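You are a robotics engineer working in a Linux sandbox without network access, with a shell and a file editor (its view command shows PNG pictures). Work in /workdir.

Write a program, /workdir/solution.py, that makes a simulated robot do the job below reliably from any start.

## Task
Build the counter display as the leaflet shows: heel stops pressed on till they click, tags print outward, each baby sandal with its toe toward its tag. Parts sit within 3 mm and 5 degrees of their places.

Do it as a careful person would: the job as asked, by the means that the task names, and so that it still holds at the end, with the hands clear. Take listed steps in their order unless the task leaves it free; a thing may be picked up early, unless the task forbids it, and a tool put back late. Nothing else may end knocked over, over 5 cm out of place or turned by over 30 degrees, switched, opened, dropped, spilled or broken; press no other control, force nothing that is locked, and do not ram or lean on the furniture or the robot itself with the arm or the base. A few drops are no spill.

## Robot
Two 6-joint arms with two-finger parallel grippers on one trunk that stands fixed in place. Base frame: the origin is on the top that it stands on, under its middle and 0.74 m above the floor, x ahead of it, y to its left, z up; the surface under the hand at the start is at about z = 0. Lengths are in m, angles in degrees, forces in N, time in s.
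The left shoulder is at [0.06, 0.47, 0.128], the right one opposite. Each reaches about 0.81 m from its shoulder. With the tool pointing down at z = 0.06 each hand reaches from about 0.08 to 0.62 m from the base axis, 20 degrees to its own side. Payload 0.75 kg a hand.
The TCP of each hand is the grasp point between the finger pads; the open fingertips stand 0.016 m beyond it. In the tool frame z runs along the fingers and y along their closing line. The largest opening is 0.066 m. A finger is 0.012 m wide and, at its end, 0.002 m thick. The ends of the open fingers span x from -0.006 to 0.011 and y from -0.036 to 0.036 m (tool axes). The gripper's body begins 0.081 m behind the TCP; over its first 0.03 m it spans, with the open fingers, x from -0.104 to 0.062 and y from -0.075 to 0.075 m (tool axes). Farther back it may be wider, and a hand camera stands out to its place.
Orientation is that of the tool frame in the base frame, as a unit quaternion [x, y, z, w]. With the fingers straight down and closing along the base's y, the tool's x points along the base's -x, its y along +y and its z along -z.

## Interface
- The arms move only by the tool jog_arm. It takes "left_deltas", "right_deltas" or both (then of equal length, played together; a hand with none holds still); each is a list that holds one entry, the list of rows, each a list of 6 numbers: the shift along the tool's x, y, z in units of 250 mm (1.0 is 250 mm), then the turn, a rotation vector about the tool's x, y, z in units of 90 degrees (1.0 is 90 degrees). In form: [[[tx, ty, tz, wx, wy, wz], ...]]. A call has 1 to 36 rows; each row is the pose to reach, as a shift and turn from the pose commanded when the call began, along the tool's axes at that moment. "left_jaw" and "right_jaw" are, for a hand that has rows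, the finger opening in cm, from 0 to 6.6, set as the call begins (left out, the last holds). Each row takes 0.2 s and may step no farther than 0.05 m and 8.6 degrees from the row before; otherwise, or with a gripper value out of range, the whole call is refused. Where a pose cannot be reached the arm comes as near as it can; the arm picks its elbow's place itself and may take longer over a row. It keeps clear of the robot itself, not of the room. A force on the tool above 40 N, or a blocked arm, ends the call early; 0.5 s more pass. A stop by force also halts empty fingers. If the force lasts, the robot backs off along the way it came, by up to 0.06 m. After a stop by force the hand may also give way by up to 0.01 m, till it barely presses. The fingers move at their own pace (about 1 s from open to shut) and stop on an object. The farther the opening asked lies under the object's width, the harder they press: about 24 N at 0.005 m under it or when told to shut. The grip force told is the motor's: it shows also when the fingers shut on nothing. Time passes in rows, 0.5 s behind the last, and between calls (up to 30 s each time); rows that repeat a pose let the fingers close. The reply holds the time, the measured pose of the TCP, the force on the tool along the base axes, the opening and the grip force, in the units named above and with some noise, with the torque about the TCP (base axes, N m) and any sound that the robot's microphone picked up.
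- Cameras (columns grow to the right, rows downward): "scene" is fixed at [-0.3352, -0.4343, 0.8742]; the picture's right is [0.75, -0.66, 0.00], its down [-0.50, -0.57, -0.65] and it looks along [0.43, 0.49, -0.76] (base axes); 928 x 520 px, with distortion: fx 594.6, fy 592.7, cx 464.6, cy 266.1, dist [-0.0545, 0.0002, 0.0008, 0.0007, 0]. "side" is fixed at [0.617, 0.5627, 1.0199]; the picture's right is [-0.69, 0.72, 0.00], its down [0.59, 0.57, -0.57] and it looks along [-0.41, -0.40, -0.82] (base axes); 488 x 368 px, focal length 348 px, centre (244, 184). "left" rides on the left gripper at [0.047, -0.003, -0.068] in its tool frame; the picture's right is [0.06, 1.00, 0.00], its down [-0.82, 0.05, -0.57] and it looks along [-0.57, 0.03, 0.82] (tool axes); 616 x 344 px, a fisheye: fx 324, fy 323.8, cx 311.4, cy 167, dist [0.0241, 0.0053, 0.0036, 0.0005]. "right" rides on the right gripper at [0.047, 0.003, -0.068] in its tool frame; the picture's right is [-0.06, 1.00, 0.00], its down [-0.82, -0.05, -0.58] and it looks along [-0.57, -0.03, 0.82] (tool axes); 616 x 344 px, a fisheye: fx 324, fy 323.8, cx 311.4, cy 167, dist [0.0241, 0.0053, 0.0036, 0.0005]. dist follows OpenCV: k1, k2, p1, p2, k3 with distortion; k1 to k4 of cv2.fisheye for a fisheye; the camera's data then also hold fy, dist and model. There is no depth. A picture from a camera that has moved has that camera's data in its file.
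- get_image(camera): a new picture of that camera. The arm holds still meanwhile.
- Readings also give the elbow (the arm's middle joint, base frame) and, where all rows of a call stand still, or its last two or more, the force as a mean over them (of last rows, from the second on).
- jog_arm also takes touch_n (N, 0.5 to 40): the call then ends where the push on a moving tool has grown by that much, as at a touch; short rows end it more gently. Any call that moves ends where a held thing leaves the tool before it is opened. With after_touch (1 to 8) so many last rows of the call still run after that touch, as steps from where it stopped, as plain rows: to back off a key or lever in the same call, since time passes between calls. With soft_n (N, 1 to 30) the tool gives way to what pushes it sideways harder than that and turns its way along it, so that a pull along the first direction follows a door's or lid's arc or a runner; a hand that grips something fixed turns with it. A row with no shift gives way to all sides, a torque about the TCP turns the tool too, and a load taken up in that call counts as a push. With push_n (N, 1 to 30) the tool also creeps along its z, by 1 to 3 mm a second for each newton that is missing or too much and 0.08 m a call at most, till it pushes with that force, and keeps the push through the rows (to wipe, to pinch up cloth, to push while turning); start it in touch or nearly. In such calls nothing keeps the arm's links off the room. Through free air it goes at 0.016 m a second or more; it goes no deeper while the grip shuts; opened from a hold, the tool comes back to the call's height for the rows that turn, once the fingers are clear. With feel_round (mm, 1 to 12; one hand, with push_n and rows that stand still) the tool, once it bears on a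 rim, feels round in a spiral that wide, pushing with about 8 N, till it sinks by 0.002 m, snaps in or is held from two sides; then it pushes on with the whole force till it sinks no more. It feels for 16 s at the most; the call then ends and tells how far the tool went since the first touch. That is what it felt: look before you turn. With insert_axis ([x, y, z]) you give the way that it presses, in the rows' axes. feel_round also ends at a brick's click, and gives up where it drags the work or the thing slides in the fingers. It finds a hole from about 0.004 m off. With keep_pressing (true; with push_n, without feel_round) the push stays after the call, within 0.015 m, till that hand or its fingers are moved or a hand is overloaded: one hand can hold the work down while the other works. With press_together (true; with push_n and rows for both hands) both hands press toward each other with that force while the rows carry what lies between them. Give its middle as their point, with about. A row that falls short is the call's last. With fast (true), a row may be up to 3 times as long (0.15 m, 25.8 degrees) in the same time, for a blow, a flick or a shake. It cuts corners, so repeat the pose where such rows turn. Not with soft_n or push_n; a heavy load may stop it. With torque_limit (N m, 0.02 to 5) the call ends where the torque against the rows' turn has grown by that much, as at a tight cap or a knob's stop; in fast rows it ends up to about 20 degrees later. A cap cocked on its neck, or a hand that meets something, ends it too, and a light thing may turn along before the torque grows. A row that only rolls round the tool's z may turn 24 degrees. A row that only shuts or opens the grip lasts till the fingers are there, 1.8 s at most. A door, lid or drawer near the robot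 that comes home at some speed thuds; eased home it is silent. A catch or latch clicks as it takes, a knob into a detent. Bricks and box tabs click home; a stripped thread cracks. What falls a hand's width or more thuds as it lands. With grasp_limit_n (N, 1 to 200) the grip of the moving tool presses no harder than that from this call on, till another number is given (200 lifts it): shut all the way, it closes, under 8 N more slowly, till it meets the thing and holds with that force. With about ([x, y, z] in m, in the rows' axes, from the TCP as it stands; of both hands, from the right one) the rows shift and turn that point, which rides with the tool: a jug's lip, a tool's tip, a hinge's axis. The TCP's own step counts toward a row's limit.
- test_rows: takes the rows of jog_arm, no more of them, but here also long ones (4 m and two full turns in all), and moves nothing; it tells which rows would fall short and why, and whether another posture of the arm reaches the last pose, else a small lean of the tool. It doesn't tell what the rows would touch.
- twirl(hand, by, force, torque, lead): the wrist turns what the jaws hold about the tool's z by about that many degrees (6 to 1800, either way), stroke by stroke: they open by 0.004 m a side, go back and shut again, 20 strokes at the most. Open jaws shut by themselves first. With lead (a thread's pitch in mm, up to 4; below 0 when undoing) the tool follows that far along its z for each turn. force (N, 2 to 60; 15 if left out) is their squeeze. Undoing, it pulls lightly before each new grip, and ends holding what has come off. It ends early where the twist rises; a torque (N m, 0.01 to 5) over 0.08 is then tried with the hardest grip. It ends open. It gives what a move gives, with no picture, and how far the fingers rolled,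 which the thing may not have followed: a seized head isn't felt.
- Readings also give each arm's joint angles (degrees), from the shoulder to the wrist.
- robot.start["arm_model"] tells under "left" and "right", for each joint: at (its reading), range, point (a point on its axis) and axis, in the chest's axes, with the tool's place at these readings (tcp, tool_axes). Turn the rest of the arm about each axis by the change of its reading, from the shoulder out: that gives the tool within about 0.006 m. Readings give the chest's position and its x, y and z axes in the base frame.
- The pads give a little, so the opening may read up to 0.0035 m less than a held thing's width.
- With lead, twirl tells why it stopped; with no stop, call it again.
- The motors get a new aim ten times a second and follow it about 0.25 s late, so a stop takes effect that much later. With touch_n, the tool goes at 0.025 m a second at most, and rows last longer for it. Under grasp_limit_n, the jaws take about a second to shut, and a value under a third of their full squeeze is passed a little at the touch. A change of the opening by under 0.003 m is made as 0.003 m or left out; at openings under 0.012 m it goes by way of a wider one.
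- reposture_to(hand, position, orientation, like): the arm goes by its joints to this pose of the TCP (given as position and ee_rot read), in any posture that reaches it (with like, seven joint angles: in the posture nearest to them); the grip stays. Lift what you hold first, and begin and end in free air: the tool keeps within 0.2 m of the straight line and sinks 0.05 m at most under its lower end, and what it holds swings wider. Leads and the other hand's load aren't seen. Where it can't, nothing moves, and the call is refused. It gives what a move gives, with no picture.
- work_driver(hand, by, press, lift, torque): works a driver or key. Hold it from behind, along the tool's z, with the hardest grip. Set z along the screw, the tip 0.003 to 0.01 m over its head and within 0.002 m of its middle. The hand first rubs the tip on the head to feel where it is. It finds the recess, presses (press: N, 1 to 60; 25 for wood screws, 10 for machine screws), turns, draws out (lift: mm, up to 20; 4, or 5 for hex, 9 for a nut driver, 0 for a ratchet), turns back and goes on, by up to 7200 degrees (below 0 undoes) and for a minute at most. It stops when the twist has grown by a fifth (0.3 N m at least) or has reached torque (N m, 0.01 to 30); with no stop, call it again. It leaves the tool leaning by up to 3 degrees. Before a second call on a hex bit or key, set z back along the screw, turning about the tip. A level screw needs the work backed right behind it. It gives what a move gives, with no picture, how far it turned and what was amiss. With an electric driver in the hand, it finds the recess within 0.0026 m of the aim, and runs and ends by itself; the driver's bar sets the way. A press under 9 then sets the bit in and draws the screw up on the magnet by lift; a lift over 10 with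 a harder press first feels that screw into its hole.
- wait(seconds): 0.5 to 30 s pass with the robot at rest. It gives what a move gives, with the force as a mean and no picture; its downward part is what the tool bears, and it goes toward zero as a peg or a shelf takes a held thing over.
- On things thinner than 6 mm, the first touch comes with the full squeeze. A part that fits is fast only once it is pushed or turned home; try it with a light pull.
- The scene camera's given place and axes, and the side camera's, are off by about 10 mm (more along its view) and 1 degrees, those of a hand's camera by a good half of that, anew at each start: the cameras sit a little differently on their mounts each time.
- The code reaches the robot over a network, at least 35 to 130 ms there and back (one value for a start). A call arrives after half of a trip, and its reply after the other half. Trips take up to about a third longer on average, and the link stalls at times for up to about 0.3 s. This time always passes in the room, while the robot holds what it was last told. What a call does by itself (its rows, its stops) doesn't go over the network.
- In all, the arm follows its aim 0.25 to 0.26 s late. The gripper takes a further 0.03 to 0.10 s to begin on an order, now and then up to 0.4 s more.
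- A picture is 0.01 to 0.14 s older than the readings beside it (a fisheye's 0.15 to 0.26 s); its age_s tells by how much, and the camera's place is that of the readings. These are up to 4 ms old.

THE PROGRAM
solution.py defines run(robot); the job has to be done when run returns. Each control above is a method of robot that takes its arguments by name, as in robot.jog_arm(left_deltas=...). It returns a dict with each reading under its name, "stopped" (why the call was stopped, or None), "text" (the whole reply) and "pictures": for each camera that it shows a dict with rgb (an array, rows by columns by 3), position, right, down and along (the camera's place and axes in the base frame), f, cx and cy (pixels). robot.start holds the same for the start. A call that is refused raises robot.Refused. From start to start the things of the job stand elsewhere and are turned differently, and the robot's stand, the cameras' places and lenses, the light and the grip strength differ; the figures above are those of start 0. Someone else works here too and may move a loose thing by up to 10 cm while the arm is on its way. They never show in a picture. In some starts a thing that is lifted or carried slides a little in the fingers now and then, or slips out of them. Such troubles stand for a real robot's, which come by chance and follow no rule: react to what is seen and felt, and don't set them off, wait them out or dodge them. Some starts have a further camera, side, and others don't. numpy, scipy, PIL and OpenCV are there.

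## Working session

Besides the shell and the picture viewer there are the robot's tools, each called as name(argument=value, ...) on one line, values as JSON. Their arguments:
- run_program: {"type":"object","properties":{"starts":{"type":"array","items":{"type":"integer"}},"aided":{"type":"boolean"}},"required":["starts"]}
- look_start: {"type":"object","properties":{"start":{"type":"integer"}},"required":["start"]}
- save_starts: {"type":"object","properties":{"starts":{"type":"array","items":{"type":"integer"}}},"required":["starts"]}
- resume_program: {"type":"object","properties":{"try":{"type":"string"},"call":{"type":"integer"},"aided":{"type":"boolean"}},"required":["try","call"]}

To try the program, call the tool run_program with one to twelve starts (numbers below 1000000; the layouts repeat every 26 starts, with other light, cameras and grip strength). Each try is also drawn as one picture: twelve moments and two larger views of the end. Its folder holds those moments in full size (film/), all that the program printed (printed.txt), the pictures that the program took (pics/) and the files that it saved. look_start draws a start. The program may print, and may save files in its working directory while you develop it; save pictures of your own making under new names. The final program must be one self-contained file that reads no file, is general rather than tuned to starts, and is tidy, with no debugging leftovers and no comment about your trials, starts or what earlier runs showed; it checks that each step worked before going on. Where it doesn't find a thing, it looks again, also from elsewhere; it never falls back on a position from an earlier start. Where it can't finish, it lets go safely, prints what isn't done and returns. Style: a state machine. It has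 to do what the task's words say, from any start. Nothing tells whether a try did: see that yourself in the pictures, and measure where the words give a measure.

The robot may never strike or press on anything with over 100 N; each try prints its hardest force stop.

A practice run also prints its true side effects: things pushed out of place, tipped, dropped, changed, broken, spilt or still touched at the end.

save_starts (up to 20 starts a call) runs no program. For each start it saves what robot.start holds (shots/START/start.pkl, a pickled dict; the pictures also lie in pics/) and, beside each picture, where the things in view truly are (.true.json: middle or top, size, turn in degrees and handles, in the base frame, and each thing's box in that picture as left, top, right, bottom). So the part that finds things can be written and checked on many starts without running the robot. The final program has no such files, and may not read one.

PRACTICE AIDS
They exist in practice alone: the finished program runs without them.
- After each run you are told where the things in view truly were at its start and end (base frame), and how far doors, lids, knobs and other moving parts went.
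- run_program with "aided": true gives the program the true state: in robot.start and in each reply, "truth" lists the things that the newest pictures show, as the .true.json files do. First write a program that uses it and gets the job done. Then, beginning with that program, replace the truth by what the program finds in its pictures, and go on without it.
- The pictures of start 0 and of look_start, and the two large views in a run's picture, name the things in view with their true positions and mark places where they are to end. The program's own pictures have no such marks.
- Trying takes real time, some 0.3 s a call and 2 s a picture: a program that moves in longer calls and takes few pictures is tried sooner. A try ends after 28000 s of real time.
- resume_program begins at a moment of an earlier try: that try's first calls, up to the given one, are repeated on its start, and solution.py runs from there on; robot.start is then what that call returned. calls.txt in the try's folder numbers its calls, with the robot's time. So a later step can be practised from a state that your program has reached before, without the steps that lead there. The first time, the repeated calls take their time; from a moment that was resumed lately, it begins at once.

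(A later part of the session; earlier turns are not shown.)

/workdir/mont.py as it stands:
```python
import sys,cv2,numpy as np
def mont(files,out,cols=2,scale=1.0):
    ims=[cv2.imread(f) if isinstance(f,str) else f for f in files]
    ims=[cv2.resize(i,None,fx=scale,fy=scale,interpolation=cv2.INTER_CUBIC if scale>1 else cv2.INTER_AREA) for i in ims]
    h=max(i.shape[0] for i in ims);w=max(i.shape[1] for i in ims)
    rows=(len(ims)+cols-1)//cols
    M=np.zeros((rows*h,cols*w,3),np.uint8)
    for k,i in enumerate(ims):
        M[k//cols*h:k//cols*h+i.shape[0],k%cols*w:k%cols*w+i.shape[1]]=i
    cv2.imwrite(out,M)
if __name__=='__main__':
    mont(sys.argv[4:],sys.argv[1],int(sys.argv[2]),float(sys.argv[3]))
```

View /workdir/v/a.png

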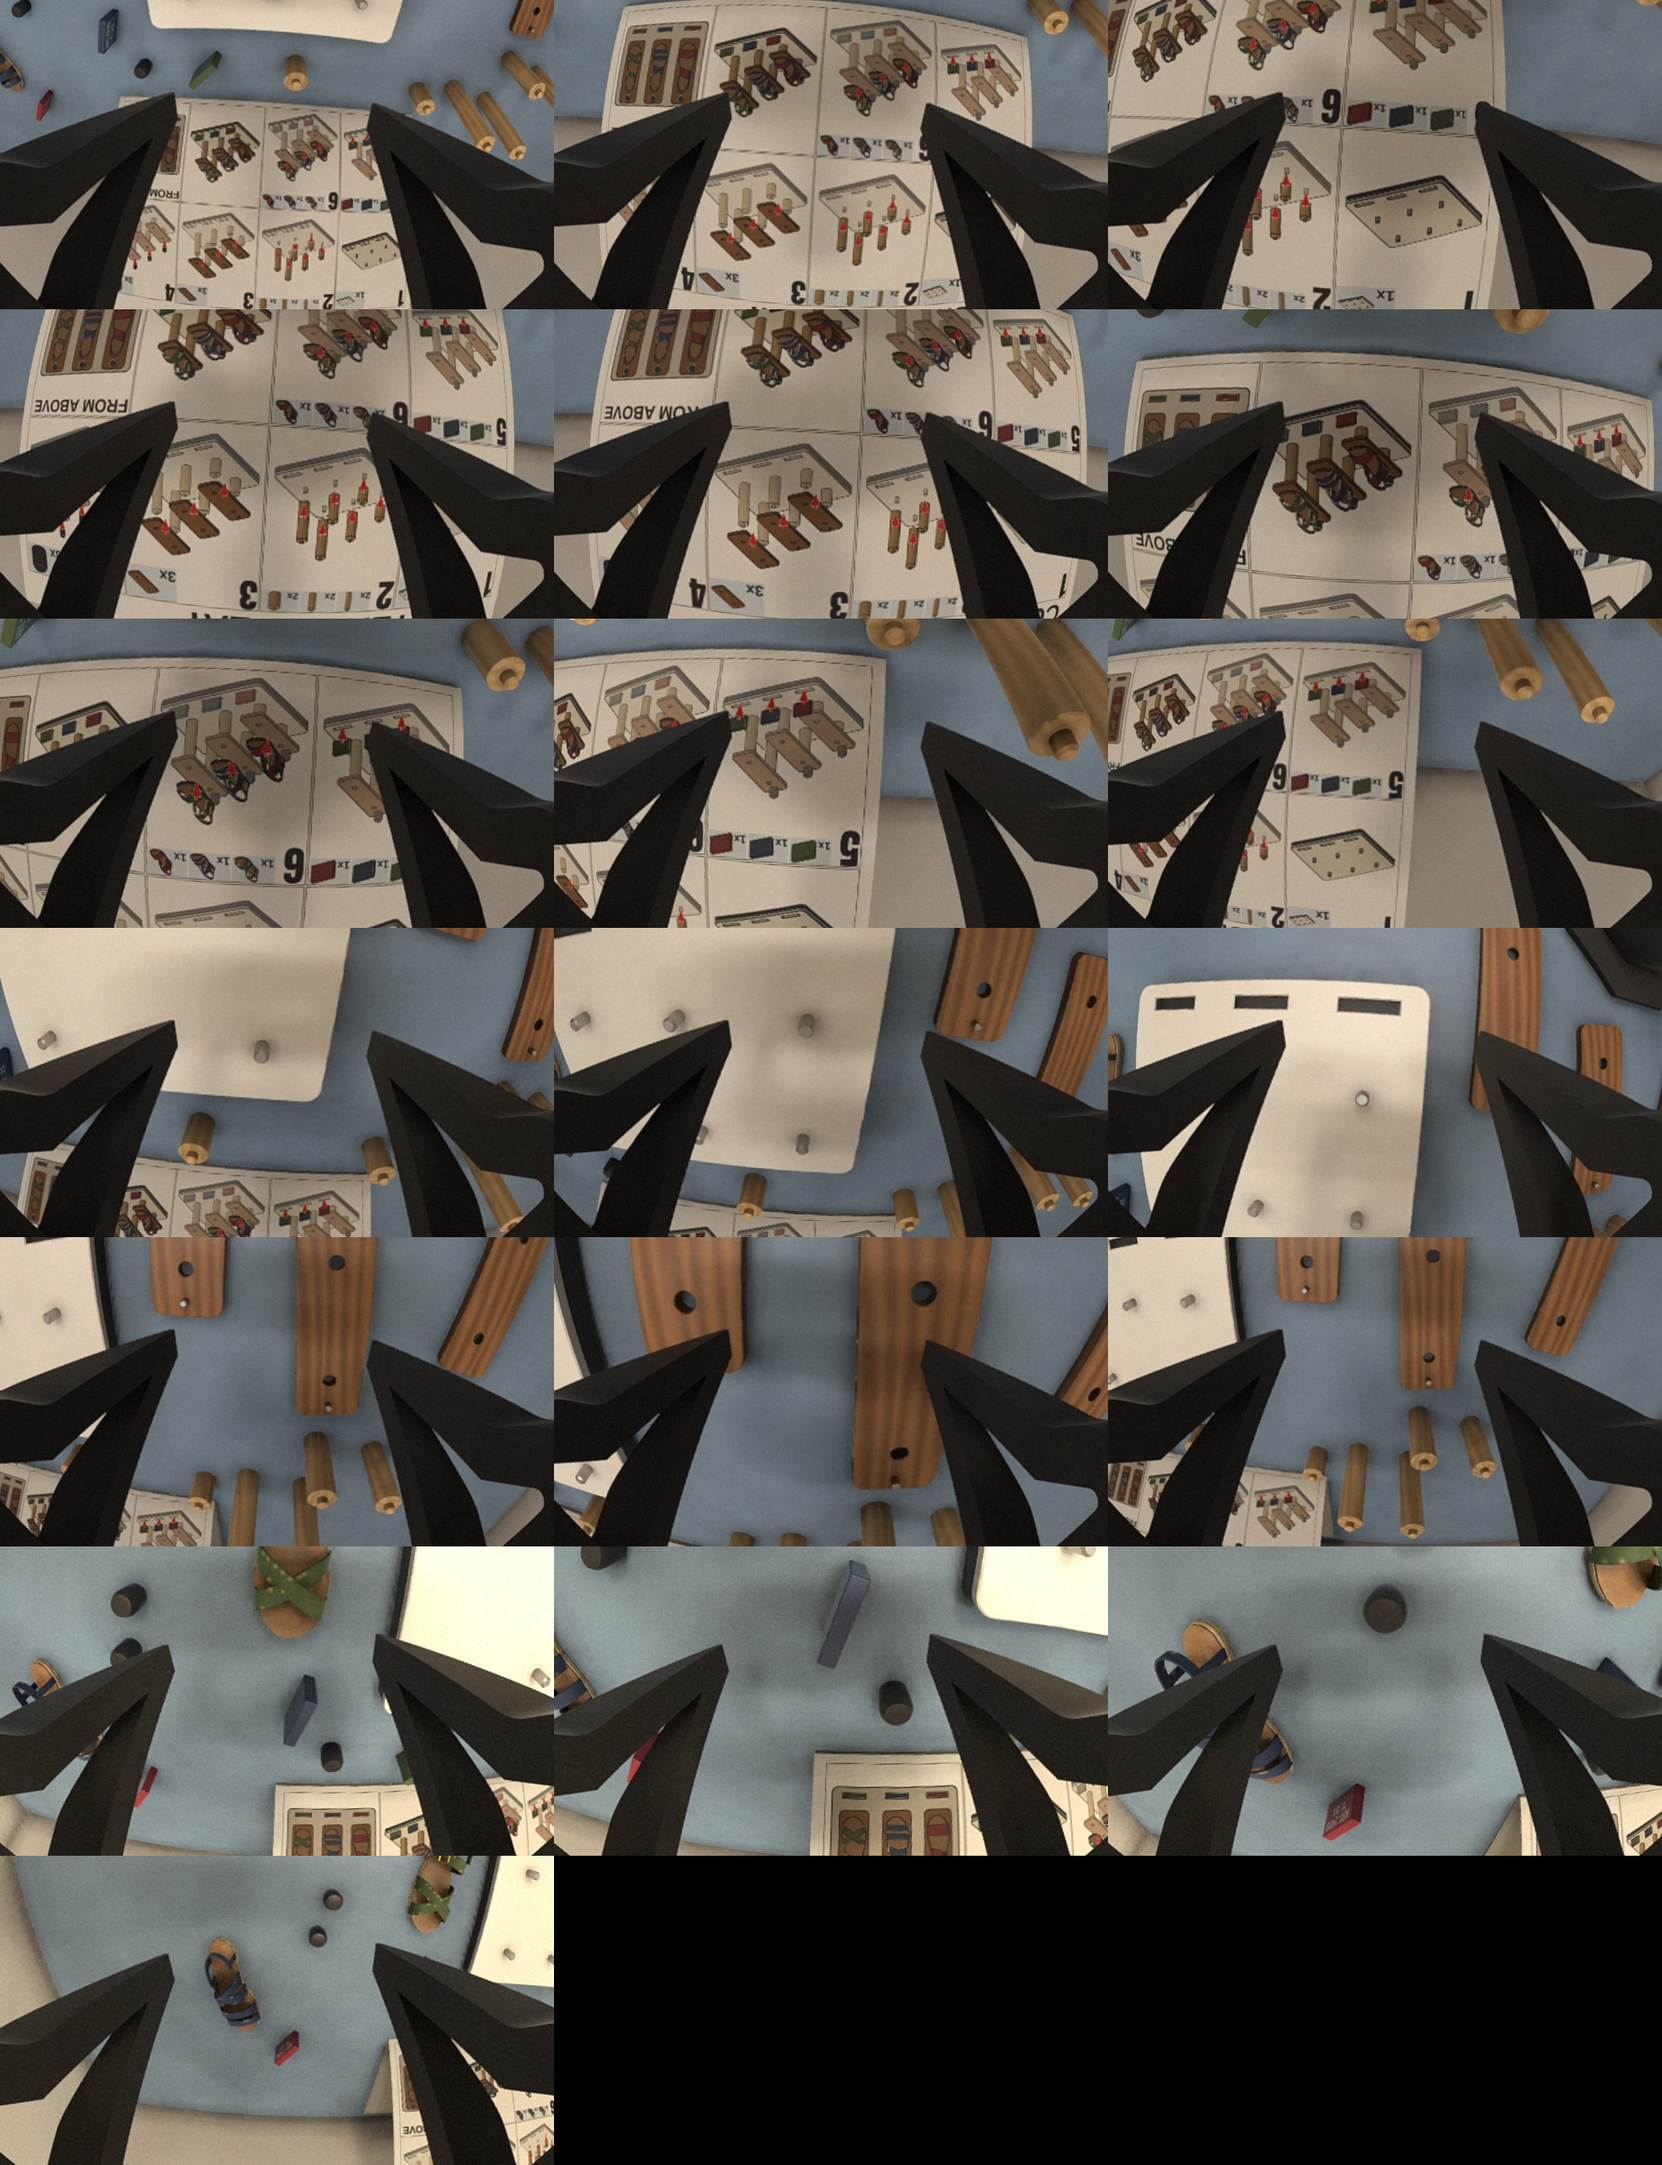

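```bash
cd /workdir; python3 - <<'E'
import cv2
from mont import mont
ims=[cv2.rotate(cv2.imread(f'runs/004_start0/pics/{n}_left.png'),cv2.ROTATE_180) for n in ['006','010','015','019','008','017']]
mont(ims,'v/a.png',2,1.6)
E
sed -n 27,50p runs/004_start0/printed.txt | head -0
```

```text
(no output)
```

View /workdir/v/a.png

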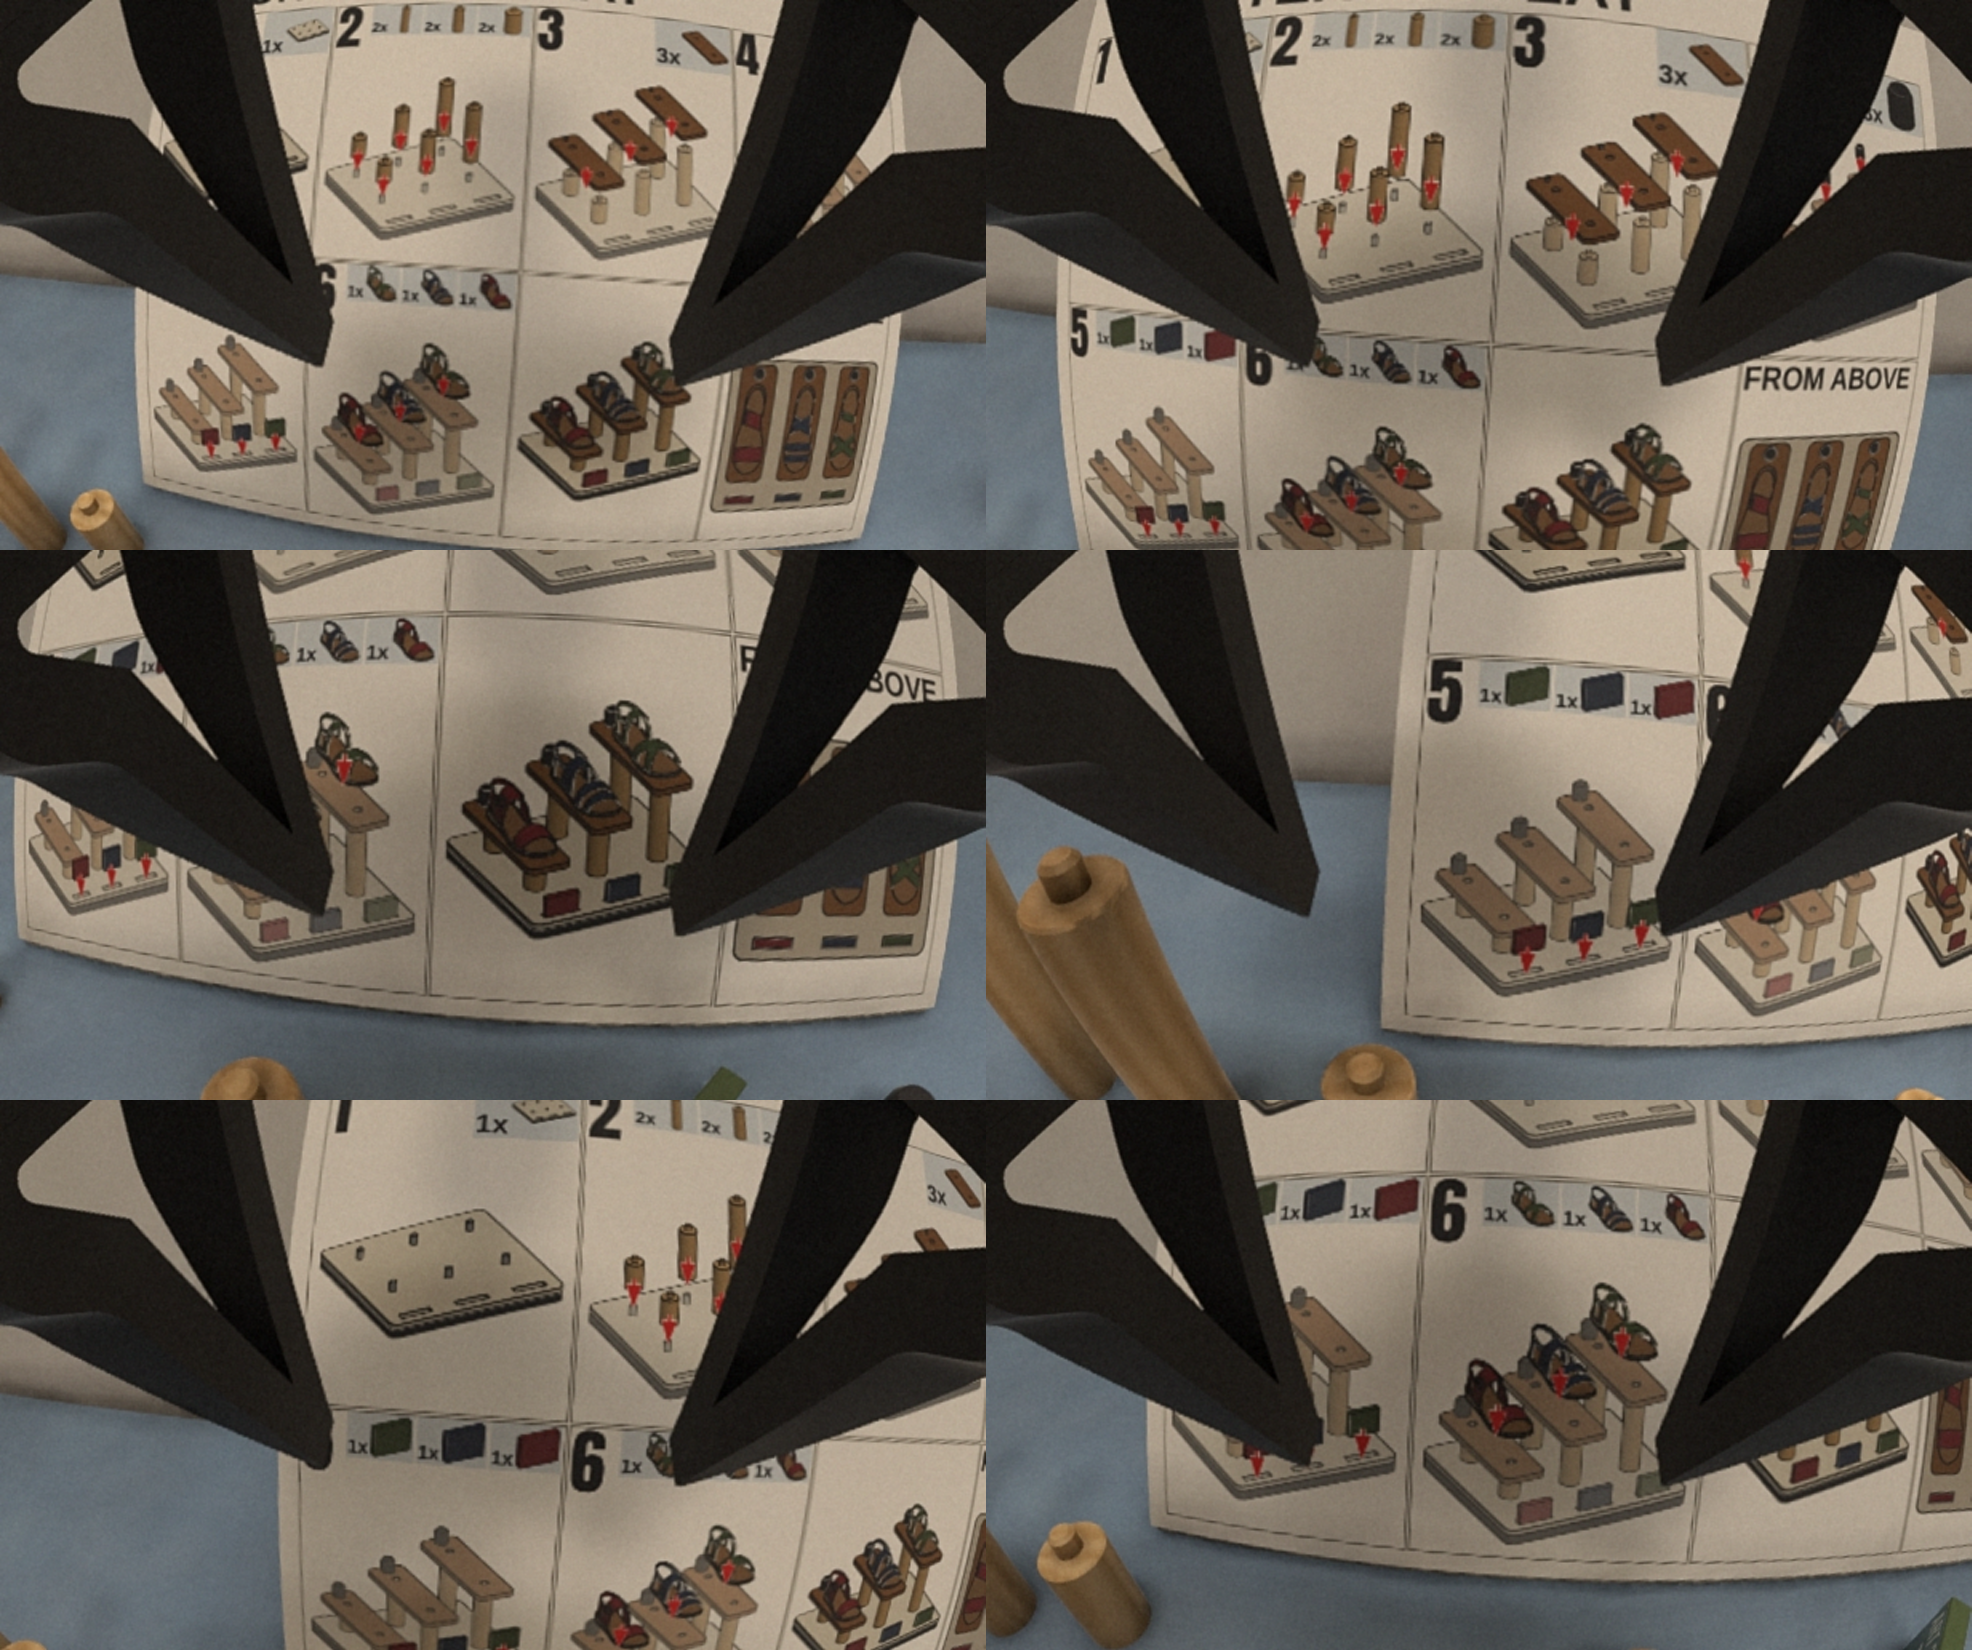

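View /workdir/runs/004_start0/film.png

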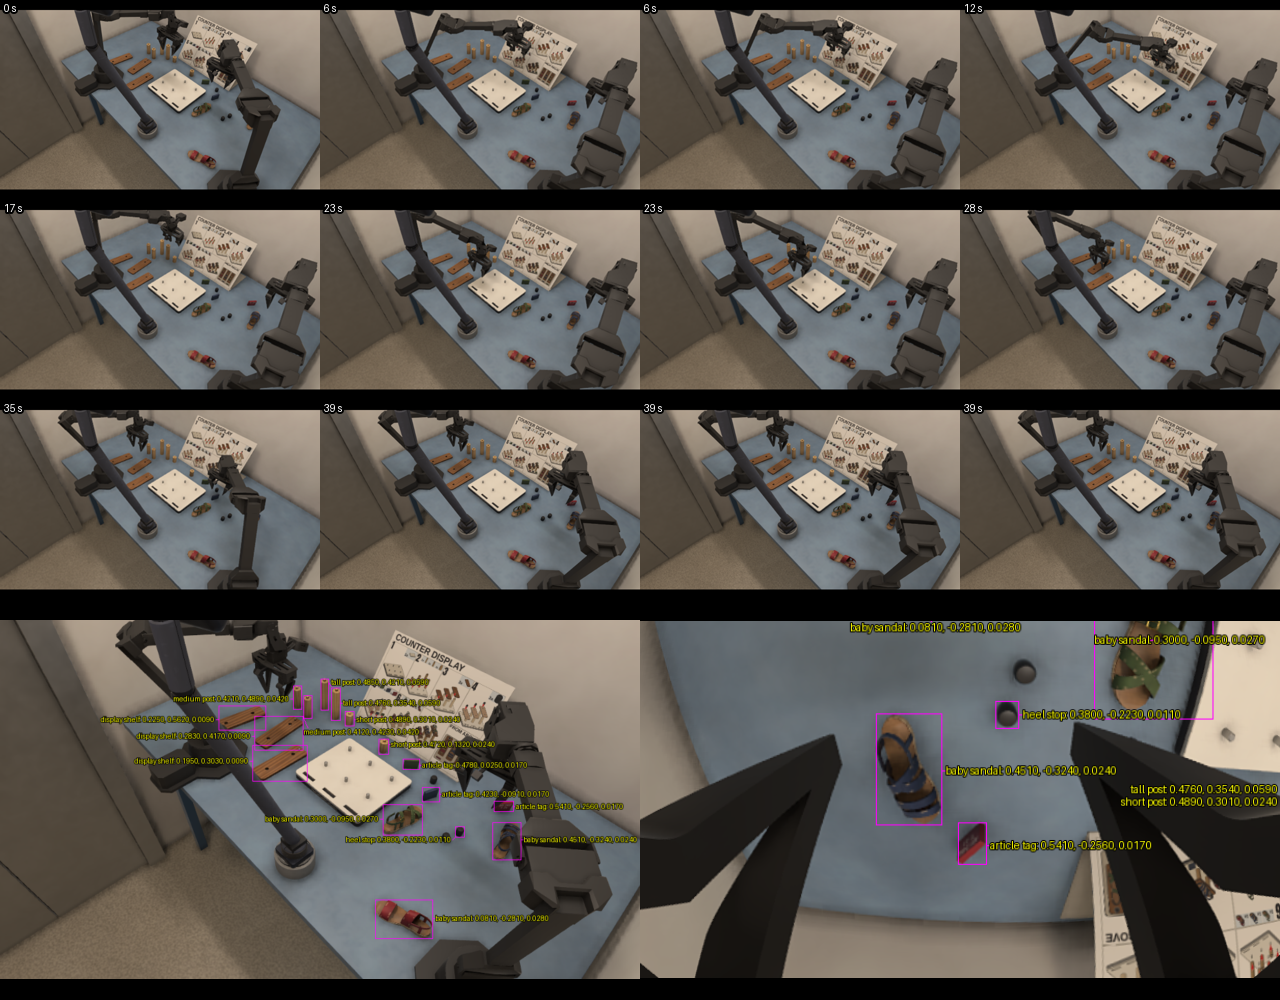

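```bash
mkdir -p /workdir/src && cd /workdir
cat > src/kin.py <<'E'
import numpy as np, cv2, pickle
from scipy.spatial.transform import Rotation as Rot
SIDE={'left':-1,'right':1}
DOWN=np.diag([-1.,1,-1])
def Rz(a): c,s=np.cos(a),np.sin(a); return np.array([[c,-s,0],[s,c,0],[0,0,1.]])
def Ry(a): c,s=np.cos(a),np.sin(a); return np.array([[c,0,s],[0,1.,0],[-s,0,c]])
def Rx(a): c,s=np.cos(a),np.sin(a); return np.array([[1.,0,0],[0,c,-s],[0,s,c]])
def Rq(q): return Rot.from_quat(q).as_matrix()
def rv(R): return Rot.from_matrix(R).as_rotvec()
def ex(w): return Rot.from_rotvec(w).as_matrix()
L1=np.hypot(.3,.05955);A1=np.arctan2(.05955,.3);L2=.3;L3=.1997
rad=np.radians
def fk(h,q,full=False):
    s=SIDE[h];p0=np.array([.06,-s*.47,.128]);A=Rz(s*q[0]);B=A@Ry(q[1]+A1);p1=p0+B[:,2]*L1
    C=A@Ry(q[1]+q[2]);p2=p1+C[:,2]*L2;D=C@Rz(s*q[3]);E=D@Ry(q[4]);R=E@Rz(s*q[5]);p=p2+L3*R[:,2]
    if not full: return p,R
    ax=np.array([[0,0,s],A[:,1],A[:,1],s*C[:,2],D[:,1],s*R[:,2]]);pt=np.array([p0,p0,p1,p2,p2,p2])
    return p,R,np.vstack([np.cross(ax,p-pt).T,ax.T]),ax,pt
def ik(h,p,R):
    s=SIDE[h];w=p-L3*R[:,2]-np.array([.06,-s*.47,.128]);f=np.arctan2(w[1],w[0]);r=np.hypot(w[0],w[1]);d=np.hypot(r,w[2])
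    c=(d*d-L1*L1-L2*L2)/(2*L1*L2)
    if abs(c)>1: return None
    e=np.arccos(c);a=np.arctan2(r,w[2])-np.arctan2(L2*np.sin(e),L1+L2*np.cos(e))
    M=(Rz(f)@Ry(a+e)).T@R
    return np.array([s*f,a-A1,e+A1,s*np.arctan2(M[1,2],M[0,2]),np.arccos(M[2,2]),s*np.arctan2(M[2,1],-M[2,0])])
E
cat > src/exarm.py <<'E'
LOG=[]
def keep(o):
    d={k:v for k,v in o.items() if k not in('pictures',)}
    d['pictures']={c:{k:(v if k!='rgb' else cv2.imencode('.png',v[...,::-1])[1]) for k,v in p.items()} for c,p in (o.get('pictures') or {}).items()}
    return d
class Arm:
    def __init__(s,robot,h):
        s.r=robot;s.h=h;s.p=np.array(robot.start[h+'_position']);s.R=Rq(robot.start[h+'_ee_rot']);s.o=robot.start
    def go(s,p,R,jaw=None,hold=2,step=.04,**kw):
        p=np.array(p,float)
        d=s.R.T@(p-s.p); w=np.degrees(rv(s.R.T@R))
        n=int(max(1,np.ceil(np.linalg.norm(d)/step),np.ceil(np.linalg.norm(w)/8)))
        rows=[list(d*k/n/.25)+list(w*k/n/90) for k in range(1,n+1)]
        rows+=[rows[-1]]*hold
        a={s.h+'_deltas':[rows]}
        if jaw is not None:a[s.h+'_jaw']=jaw
        o=s.r.jog_arm(**a,**kw)
        s.p=p;s.R=R;s.o=o
        LOG.append(dict(kind='go',h=s.h,p=p,R=R,o=keep(o)))
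        if o['stopped'] or 'short' in o['text']: print(o['text'])
        return o
    def pic(s,tag=''):
        s.r.wait(seconds=.5) if 0 else None
        o=s.r.get_image(camera=s.h);LOG.append(dict(kind='pic',h=s.h,p=s.p,R=s.R,o=keep(o),m=s.o,tag=tag));return o
E
cat > src/e1.py <<'E'
def run(robot):
    L=Arm(robot,'left');R=Arm(robot,'right');LOG.append(dict(kind='start',o=keep(robot.start)))
    rng=np.random.default_rng(0)
    def ok(h,p,M):
        q=ik(h,p,M); return q is not None and q[2]>rad(30) and abs(q[5])<rad(165) and q[4]<rad(120)
    R.go([.3,-.42,.3],DOWN)
    c=np.array([.32,.13,0])
    for A,n in((L,36),(R,24)):
        k=0
        if A is R: L.go(L.p*[1,1,0]+[0,0,.25],L.R);L.go([.3,.42,.3],DOWN)
        yaw0=0
        while k<n:
            yaw=np.clip(yaw0+rng.uniform(-60,60),-140,140);t=rng.uniform(-10,25);z=rng.uniform(.09,.24)
            M=Rz(rad(yaw))@Ry(rad(t))@Rx(rad(rng.uniform(-12,12)))@DOWN
            look=M@np.array([-.45,0,.89])
            cam=c+np.append(rng.uniform(-.04,.04,2),0)-look*(z+.07)/-look[2]
            p=cam-M@np.array([.047,0,-.068])
            if not ok(A.h,p,M) or p[0]>.42 or p[0]<.17 or p[1]>.27: continue
            A.go(p,M);A.pic('rand');k+=1;yaw0=yaw
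        if A is L:
            L.go([.24,.13,.14],Ry(rad(10))@DOWN);L.pic('step')
            for ax in range(3):
                for d in [3,3,3,3,-3,-3,-3,-3]:
                    p=L.p.copy();p[ax]+=d*.001;L.go(p,L.R);L.pic('step')
            for j in(4,2,1,0,6.6):
                L.go(L.p,L.R,jaw=j,hold=6);L.pic('jaw')
    for j in(4,2,1,0,6.6):
        R.go(R.p,R.R,jaw=j,hold=6);R.pic('jaw')
    pickle.dump(LOG,open('log.pkl','wb'))
E
cat src/kin.py src/exarm.py src/e1.py > solution.py
python3 - <<'E'
import sys; sys.path.insert(0,'src')
from kin import *
for s in range(6):
    d=pickle.load(open(f'shots/{s}/start.pkl','rb'))
    for h in SIDE:
        q=rad(np.delete(d['arm_model'][h]['at'],2));p,R=fk(h,q)
        print(((p-d[h+'_position'])*1000).round(2),np.degrees(rv(R@Rq(d[h+'_ee_rot']).T)).round(2),np.degrees(ik(h,p,R)-q).round(3))
        c=d['pictures'][h];C=np.array([c['right'],c['down'],c['along']]).T
        if s<3: print('   cam',(R.T@(c['position']-p)).round(4),(R.T@C).round(4).tolist(),c['f'],c['fy'],c['cx'],c['cy'],c['dist'])
E
```

```text
[ 0.02  0.13 -0.05] [-0.02  0.09  0.03] [-0. -0.  0. -0.  0. -0.]
   cam [ 0.0466 -0.003  -0.0686] [[0.0605, -0.8169, -0.5736], [0.9981, 0.0495, 0.0348], [0.0001, -0.5746, 0.8184]] 324.0 323.8 311.4 167.0 [0.0241 0.0053 0.0036 0.0005]
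[-0.02 -0.02 -0.07] [-0.02 -0.05 -0.01] [-0. -0.  0.  0. -0. -0.]
   cam [ 0.047   0.0027 -0.0681] [[-0.0607, -0.817, -0.5735], [0.9982, -0.0497, -0.0349], [0.0001, -0.5746, 0.8185]] 324.0 323.8 311.4 167.0 [0.0241 0.0053 0.0036 0.0005]
[-0.28  0.18 -0.  ] [-0.08  0.06  0.02] [ 0. -0.  0.  0.  0.  0.]
   cam [ 0.0467 -0.0024 -0.0683] [[0.0608, -0.816, -0.575], [0.9982, 0.0502, 0.0342], [0.001, -0.576, 0.8174]] 324.0 323.8 311.4 167.0 [0.0241 0.0053 0.0036 0.0005]
[ 0.09  0.   -0.21] [0.   0.14 0.03] [ 0.  0. -0. -0.  0.  0.]
   cam [ 0.0468  0.0026 -0.0678] [[-0.0604, -0.8161, -0.5747], [0.9981, -0.0488, -0.0357], [0.001, -0.5758, 0.8177]] 324.0 323.8 311.4 167.0 [0.0241 0.0053 0.0036 0.0005]
[-0.22  0.22  0.03] [-0.03  0.02  0.06] [ 0.  0.  0.  0. -0.  0.]
   cam [ 0.0475 -0.0037 -0.068 ] [[0.0614, -0.8153, -0.5759], [0.9981, 0.0506, 0.0349], [0.0007, -0.577, 0.8167]] 324.0 323.8 311.4 167.0 [0.0241 0.0053 0.0036 0.0005]
[-0.08  0.01  0.03] [0.   0.1  0.02] [ 0. -0.  0. -0.  0.  0.]
   cam [ 0.0474  0.0029 -0.0681] [[-0.0598, -0.8152, -0.5761], [0.9982, -0.0487, -0.0349], [0.0005, -0.5771, 0.8166]] 324.0 323.8 311.4 167.0 [0.0241 0.0053 0.0036 0.0005]
[ 0.01 -0.13 -0.07] [ 0.06  0.06 -0.06] [ 0.  0. -0. -0.  0. -0.]
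[-0.26  0.33 -0.18] [0.03 0.05 0.04] [ 0. -0.  0.  0. -0.  0.]
[-0.12  0.17  0.16] [0.02 0.07 0.03] [0. 0. 0. 0. 0. 0.]
[ 0.07  0.04 -0.04] [-0.08  0.11  0.03] [ 0.  0.  0. -0.  0. -0.]
[-0.04  0.15  0.16] [-0.02  0.04  0.06] [ 0.  0. -0. -0.  0.  0.]
[-0.1  -0.02 -0.04] [-0.02  0.11 -0.03] [ 0.  0. -0. -0.  0.  0.]
```

run_program(starts=[0,26])

```text
start 0: the program ran to its end; ended at 188 s after 193 calls; force stops 0; side effects: none; picture: runs/005_start0/film.png
truly, at the start (base frame, m): short post middle [0.472, 0.132, 0.024], turned 48.0 degrees; short post middle [0.489, 0.301, 0.024], turned 144.0 degrees; display shelf middle [0.195, 0.303, 0.009], turned -91.0 degrees; article tag middle [0.541, -0.256, 0.017], turned -38.0 degrees; baby sandal middle [0.081, -0.281, 0.028], turned -166.0 degrees; medium post middle [0.421, 0.489, 0.042], turned -59.0 degrees; medium post middle [0.412, 0.423, 0.042], turned 36.0 degrees; display shelf middle [0.283, 0.417, 0.009], turned -84.0 degrees; article tag middle [0.423, -0.091, 0.017], turned 161.0 degrees; baby sandal middle [0.451, -0.324, 0.024], turned 100.0 degrees; tall post middle [0.476, 0.354, 0.059], turned -70.0 degrees; tall post middle [0.485, 0.421, 0.059], turned -74.0 degrees; display shelf middle [0.225, 0.562, 0.009], turned 81.0 degrees; article tag middle [0.478, 0.025, 0.017], turned 135.0 degrees; baby sandal middle [0.3, -0.095, 0.027], turned 83.0 degrees; heel stop middle [0.38, -0.223, 0.011], turned 16.0 degrees
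truly, at the end (base frame, m): short post middle [0.472, 0.132, 0.024], turned 48.0 degrees; short post middle [0.489, 0.301, 0.024], turned 144.0 degrees; display shelf middle [0.195, 0.303, 0.009], turned -91.0 degrees; article tag middle [0.541, -0.256, 0.017], turned -38.0 degrees; baby sandal middle [0.081, -0.281, 0.028], turned -166.0 degrees; medium post middle [0.421, 0.489, 0.042], turned -59.0 degrees; medium post middle [0.412, 0.423, 0.042], turned 36.0 degrees; display shelf middle [0.283, 0.417, 0.009], turned -84.0 degrees; article tag middle [0.423, -0.091, 0.017], turned 161.0 degrees; baby sandal middle [0.451, -0.324, 0.024], turned 100.0 degrees; tall post middle [0.476, 0.354, 0.059], turned -70.0 degrees; tall post middle [0.485, 0.421, 0.059], turned -74.0 degrees; display shelf middle [0.225, 0.562, 0.009], turned 81.0 degrees; article tag middle [0.478, 0.025, 0.017], turned 135.0 degrees; baby sandal middle [0.3, -0.095, 0.027], turned 83.0 degrees; heel stop middle [0.38, -0.223, 0.011], turned 16.0 degrees
t: 57.5
left_position: [0.3214, 0.1095, 0.1501]
left_ee_rot: [0.863, -0.484, 0.129, 0.061]
left_force: [-2.7, 6.3, -1.3]
left_torque: [-0.21, -0.09, 0.02]
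left_gripper_width: 0.0659
left_finger_force: 0.0
left_joint angles: [54.0, 7.6, 0.0, 97.0, 0.2, 59.0, 175.3]
left_elbow: [0.1181, 0.3901, 0.418]
left hand out of reach, approached as far as the arm can: row 3 (row 3: joint 6 at its end (1 is at the shoulder); short by 0.011 m and 6.0 degrees)
right_position: [0.2985, -0.4211, 0.2985]
right_ee_rot: [0.001, 1.0, 0.005, 0.002]
right_force: [0.9, -0.3, 0.3]
right_torque: [0.0, -0.01, -0.03]
right_gripper_width: 0.0659
right_finger_force: 0.0
right_joint angles: [11.2, -20.5, 0.0, 97.3, 0.5, 103.0, 11.3]
right_elbow: [0.0119, -0.4799, 0.43]
left joints allow a turn about the tool's z of: [350.0, 0.0]
chest position: [0.0002, -0.0001, 0.1279]
chest axes: [[1.0, 0.0, 0.0], [0.0, 1.0, 0.0], [0.0, 0.0, 1.0]]

start 26: the program ran to its end; ended at 182 s after 193 calls; force stops 0; side effects: none; picture: runs/005_start26/film.png
truly, at the start (base frame, m): short post middle [0.472, 0.132, 0.024], turned 48.0 degrees; short post middle [0.489, 0.301, 0.024], turned 144.0 degrees; display shelf middle [0.195, 0.303, 0.009], turned -91.0 degrees; article tag middle [0.541, -0.256, 0.017], turned -38.0 degrees; baby sandal middle [0.081, -0.281, 0.028], turned -166.0 degrees; medium post middle [0.421, 0.489, 0.042], turned -59.0 degrees; medium post middle [0.412, 0.423, 0.042], turned 36.0 degrees; display shelf middle [0.283, 0.417, 0.009], turned -84.0 degrees; article tag middle [0.423, -0.091, 0.017], turned 161.0 degrees; baby sandal middle [0.451, -0.324, 0.024], turned 100.0 degrees; tall post middle [0.476, 0.354, 0.059], turned -70.0 degrees; tall post middle [0.485, 0.421, 0.059], turned -74.0 degrees; display shelf middle [0.225, 0.562, 0.009], turned 81.0 degrees; article tag middle [0.478, 0.025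, 0.017], turned 135.0 degrees; baby sandal middle [0.3, -0.095, 0.027], turned 83.0 degrees; heel stop middle [0.38, -0.223, 0.011], turned 16.0 degrees
truly, at the end (base frame, m): short post middle [0.472, 0.132, 0.024], turned 48.0 degrees; short post middle [0.489, 0.301, 0.024], turned 144.0 degrees; display shelf middle [0.195, 0.303, 0.009], turned -91.0 degrees; article tag middle [0.541, -0.256, 0.017], turned -38.0 degrees; baby sandal middle [0.081, -0.281, 0.028], turned -166.0 degrees; medium post middle [0.421, 0.489, 0.042], turned -59.0 degrees; medium post middle [0.412, 0.423, 0.042], turned 36.0 degrees; display shelf middle [0.283, 0.417, 0.009], turned -84.0 degrees; article tag middle [0.423, -0.091, 0.017], turned 161.0 degrees; baby sandal middle [0.451, -0.324, 0.024], turned 100.0 degrees; tall post middle [0.476, 0.354, 0.059], turned -70.0 degrees; tall post middle [0.485, 0.421, 0.059], turned -74.0 degrees; display shelf middle [0.225, 0.562, 0.009], turned 81.0 degrees; article tag middle [0.478, 0.025, 0.017], turned 135.0 degrees; baby sandal middle [0.3, -0.095, 0.027], turned 83.0 degrees; heel stop middle [0.38, -0.223, 0.011], turned 16.0 degrees
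t: 56.4
left_position: [0.3183, 0.1086, 0.1507]
left_ee_rot: [0.861, -0.489, 0.129, 0.06]
left_force: [-3.7, 4.8, -2.0]
left_torque: [-0.16, -0.07, 0.02]
left_gripper_width: 0.0661
left_finger_force: 0.0
left_joint angles: [54.4, 7.3, 0.0, 97.3, 0.1, 59.0, 175.1]
left_elbow: [0.1171, 0.391, 0.4179]
left hand out of reach, approached as far as the arm can: row 3 (row 3: joint 6 at its end (1 is at the shoulder); short by 0.013 m and 7.0 degrees)
right_position: [0.2995, -0.4219, 0.299]
right_ee_rot: [0.002, 1.0, 0.007, -0.001]
right_force: [0.0, -0.5, -0.4]
right_torque: [0.0, -0.01, -0.05]
right_gripper_width: 0.0661
right_finger_force: 0.0
right_joint angles: [10.7, -20.2, 0.0, 97.0, 0.9, 103.2, 11.0]
right_elbow: [0.0134, -0.4789, 0.43]
left joints allow a turn about the tool's z of: [350.0, 0.0]
chest position: [-0.0, -0.0001, 0.128]
chest axes: [[1.0, 0.0, 0.0], [0.0, 1.0, 0.0], [0.0, 0.0, 1.0]]
```

```bash
cd /workdir; ls runs/005_start0 ; cat > an1.py <<'E'
import sys; sys.path.insert(0,'src')
from kin import *
np.set_printoptions(precision=2,suppress=True,linewidth=200)
for run in ['005_start0']:
    LOG=pickle.load(open(f'runs/{run}/log.pkl','rb'))
    prev={}
    for e in LOG:
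        if e['kind']!='go' or e['h']!='right': continue
        h=e['h'];o=e['o'];qc=ik(h,e['p'],e['R']);qm=ik(h,np.array(o[h+'_position']),Rq(o[h+'_ee_rot']))
        J=fk(h,qm,1)[2];tau=J.T@np.r_[o[h+'_mean force'],o[h+'_torque']]
        if h in prev: print(np.degrees(qm-prev[h]).round(0),np.degrees(qc-qm),tau)
        prev[h]=qm
    e=[e for e in LOG if e['kind']=='pic'][0];print(e['o'].keys(),e['o']['text'])
E
python3 an1.py
python3 - <<'E'
import pickle,cv2
from mont import mont
L=pickle.load(open('runs/005_start26/log.pkl','rb'))
P=[e for e in L if e['kind']=='pic']
ims=[cv2.imdecode(e['o']['pictures'][e['h']]['rgb'],1) for e in P]
mont(ims[0:36:3]+ims[61:64]+ims[-8:-2],'v/a.png',3)
E
```

```text
calls.txt
film
film.png
log.pkl
pics
printed.txt
solution.py
[ 62.  45. -39.  -3. -13.   5.] [ 0.05  0.44 -0.73  0.34  0.26  0.11] [-0.13  0.91  2.35  0.06  1.57  0.03]
[-11.  12.  -0.   2. -19. -64.] [-0.03 -0.42  1.14  0.37 -1.35 -0.32] [-0.11  0.97  2.68 -0.05  2.11  0.03]
[ -6.   3. -25.  11.  30.  37.] [-0.02 -0.01  0.22  0.56 -0.16  0.17] [ 0.29  1.08  2.21 -0.1   2.08 -0.01]
[10.  2.  6. -5. -9. 50.] [-0.21  0.56 -0.58  0.24 -0.06  0.25] [ 0.19  0.33  1.61  0.08  1.79 -0.04]
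[ -1.   3.  -9.  -7.   7. -44.] [-0.22 -0.31  0.78  0.33 -0.51  0.01] [0.07 0.49 1.18 0.11 1.25 0.02]
[  9. -14.  25.  -9.  -8.  -2.] [-0.   -1.64  0.8   0.24 -0.42 -0.04] [ 0.6  -0.67 -2.96  0.02 -2.42 -0.02]
[  2. -12.   8.   3.  -0.  19.] [-0.24 -1.23  0.63  0.72 -0.36 -0.07] [ 0.47 -0.44 -2.74 -0.02 -2.21 -0.  ]
[-13.  26. -30.   9.   3. -44.] [ 0.16 -0.28  0.76  0.49 -0.53 -0.11] [-0.1   1.37  2.49 -0.07  2.31  0.04]
[  1. -12.  25.  -3. -18. -10.] [ 0.13 -1.82  1.17  0.2  -0.83 -0.06] [-0.05 -0.4  -2.94 -0.04 -2.48  0.  ]
[  8.   1. -19.  -2.  26.  55.] [ 0.01  0.17 -0.04  0.54 -0.24  0.25] [-0.37  1.2   2.6  -0.07  2.26 -0.01]
[ -1.  -6.  15.  -4. -10. -15.] [-0.3  -1.33  0.24  0.49 -0.18 -0.16] [ 0.53 -0.59 -2.94  0.07 -2.48  0.01]
[-14.  13. -21.  20.  11. -24.] [-0.22  0.02  0.32  0.52 -0.01 -0.61] [ 0.01  1.26  2.41 -0.23  2.3   0.02]
[  1.  -1.  -1. -13.  -1. -40.] [ 0.04 -1.86  1.06  0.16 -0.56 -0.18] [ 0.08 -1.12 -2.95  0.06 -3.1  -0.01]
[  5.   5.   5.  -1. -15.   7.] [-0.09 -0.47  1.93  0.04 -1.49  0.07] [-0.   -0.66  0.1   0.04  0.62 -0.01]
[ 5. -9. 20. -6. -8. 57.] [-0.06 -1.6   0.6   0.31 -0.36  0.17] [ 0.39 -0.52 -3.15 -0.01 -2.63 -0.06]
[-10.   4. -21.  17.  20. -44.] [-0.06  0.12  0.24  0.47 -0.13 -0.2 ] [ 0.27  1.2   2.58 -0.11  2.38 -0.01]
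[  1.  -3.  25.   6. -22.  27.] [ 0.23 -1.8   1.29  0.28 -0.61 -0.03] [-0.59 -0.14 -2.94 -0.02 -2.54  0.  ]
[  5.  -2.  -1. -13.   2.   2.] [ 0.08 -1.83  0.71 -0.01 -0.68  0.34] [-0.06  1.88  0.59  0.03 -0.52 -0.01]
[ -2.  -3. -18.   6.  22.  28.] [-0.27 -1.44  0.61  0.5  -0.5  -0.18] [ 0.16  1.58  0.83 -0.08 -0.14 -0.02]
[  5.  12.  -5. -18.  -7. -49.] [ 0.12 -0.32  1.72  0.22 -1.09  0.09] [ 0.1  -1.09 -0.51  0.03  0.16  0.01]
[ -5. -23.  20.  11.   1.  18.] [-0.26 -1.48  0.72  0.45 -0.27 -0.08] [ 0.12 -0.35 -2.56 -0.03 -2.18 -0.  ]
[-5. 13. -4. 11. -7.  1.] [-0.15  0.14  0.3   0.42 -0.58 -0.03] [ 0.25  1.06  2.68 -0.19  2.2  -0.01]
[ -1.  -2. -14.  -6.  10. -47.] [-0.15 -1.33  0.31  0.18 -0.27 -0.12] [ 0.13  1.81  0.69  0.06 -0.43  0.02]
[ 12.  -5.  20. -10. -14.  58.] [-0.08 -1.    0.48  0.12 -0.08 -0.03] [ 0.02 -0.56 -2.54  0.02 -1.93 -0.01]
[ 0. -0.  0. -0. -0.  0.] [-0.08 -0.94  0.19  0.12  0.15 -0.06] [ 0.2  -0.57 -2.69  0.03 -2.08 -0.01]
[-0. -0.  0.  0. -0. -0.] [-0.07 -0.87  0.03  0.12  0.24 -0.05] [ 0.24 -0.57 -2.74  0.02 -2.12  0.01]
[ 0.  0. -0.  0.  0. -0.] [-0.07 -0.87  0.11  0.12  0.16 -0.04] [-0.02  0.32 -0.75  0.01 -0.86  0.01]
[ 0. -0. -0. -0.  0.  0.] [-0.11 -0.8   0.43  0.18 -0.13 -0.05] [ 0.05 -0.06 -1.16  0.05 -0.93  0.02]
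[-0. -0. -0.  0.  0. -0.] [-0.1  -0.75  0.43  0.18 -0.18 -0.03] [0.02 0.7  0.67 0.04 0.14 0.03]
dict_keys(['stopped', 'text', 'taken', 'pictures']) taken
```

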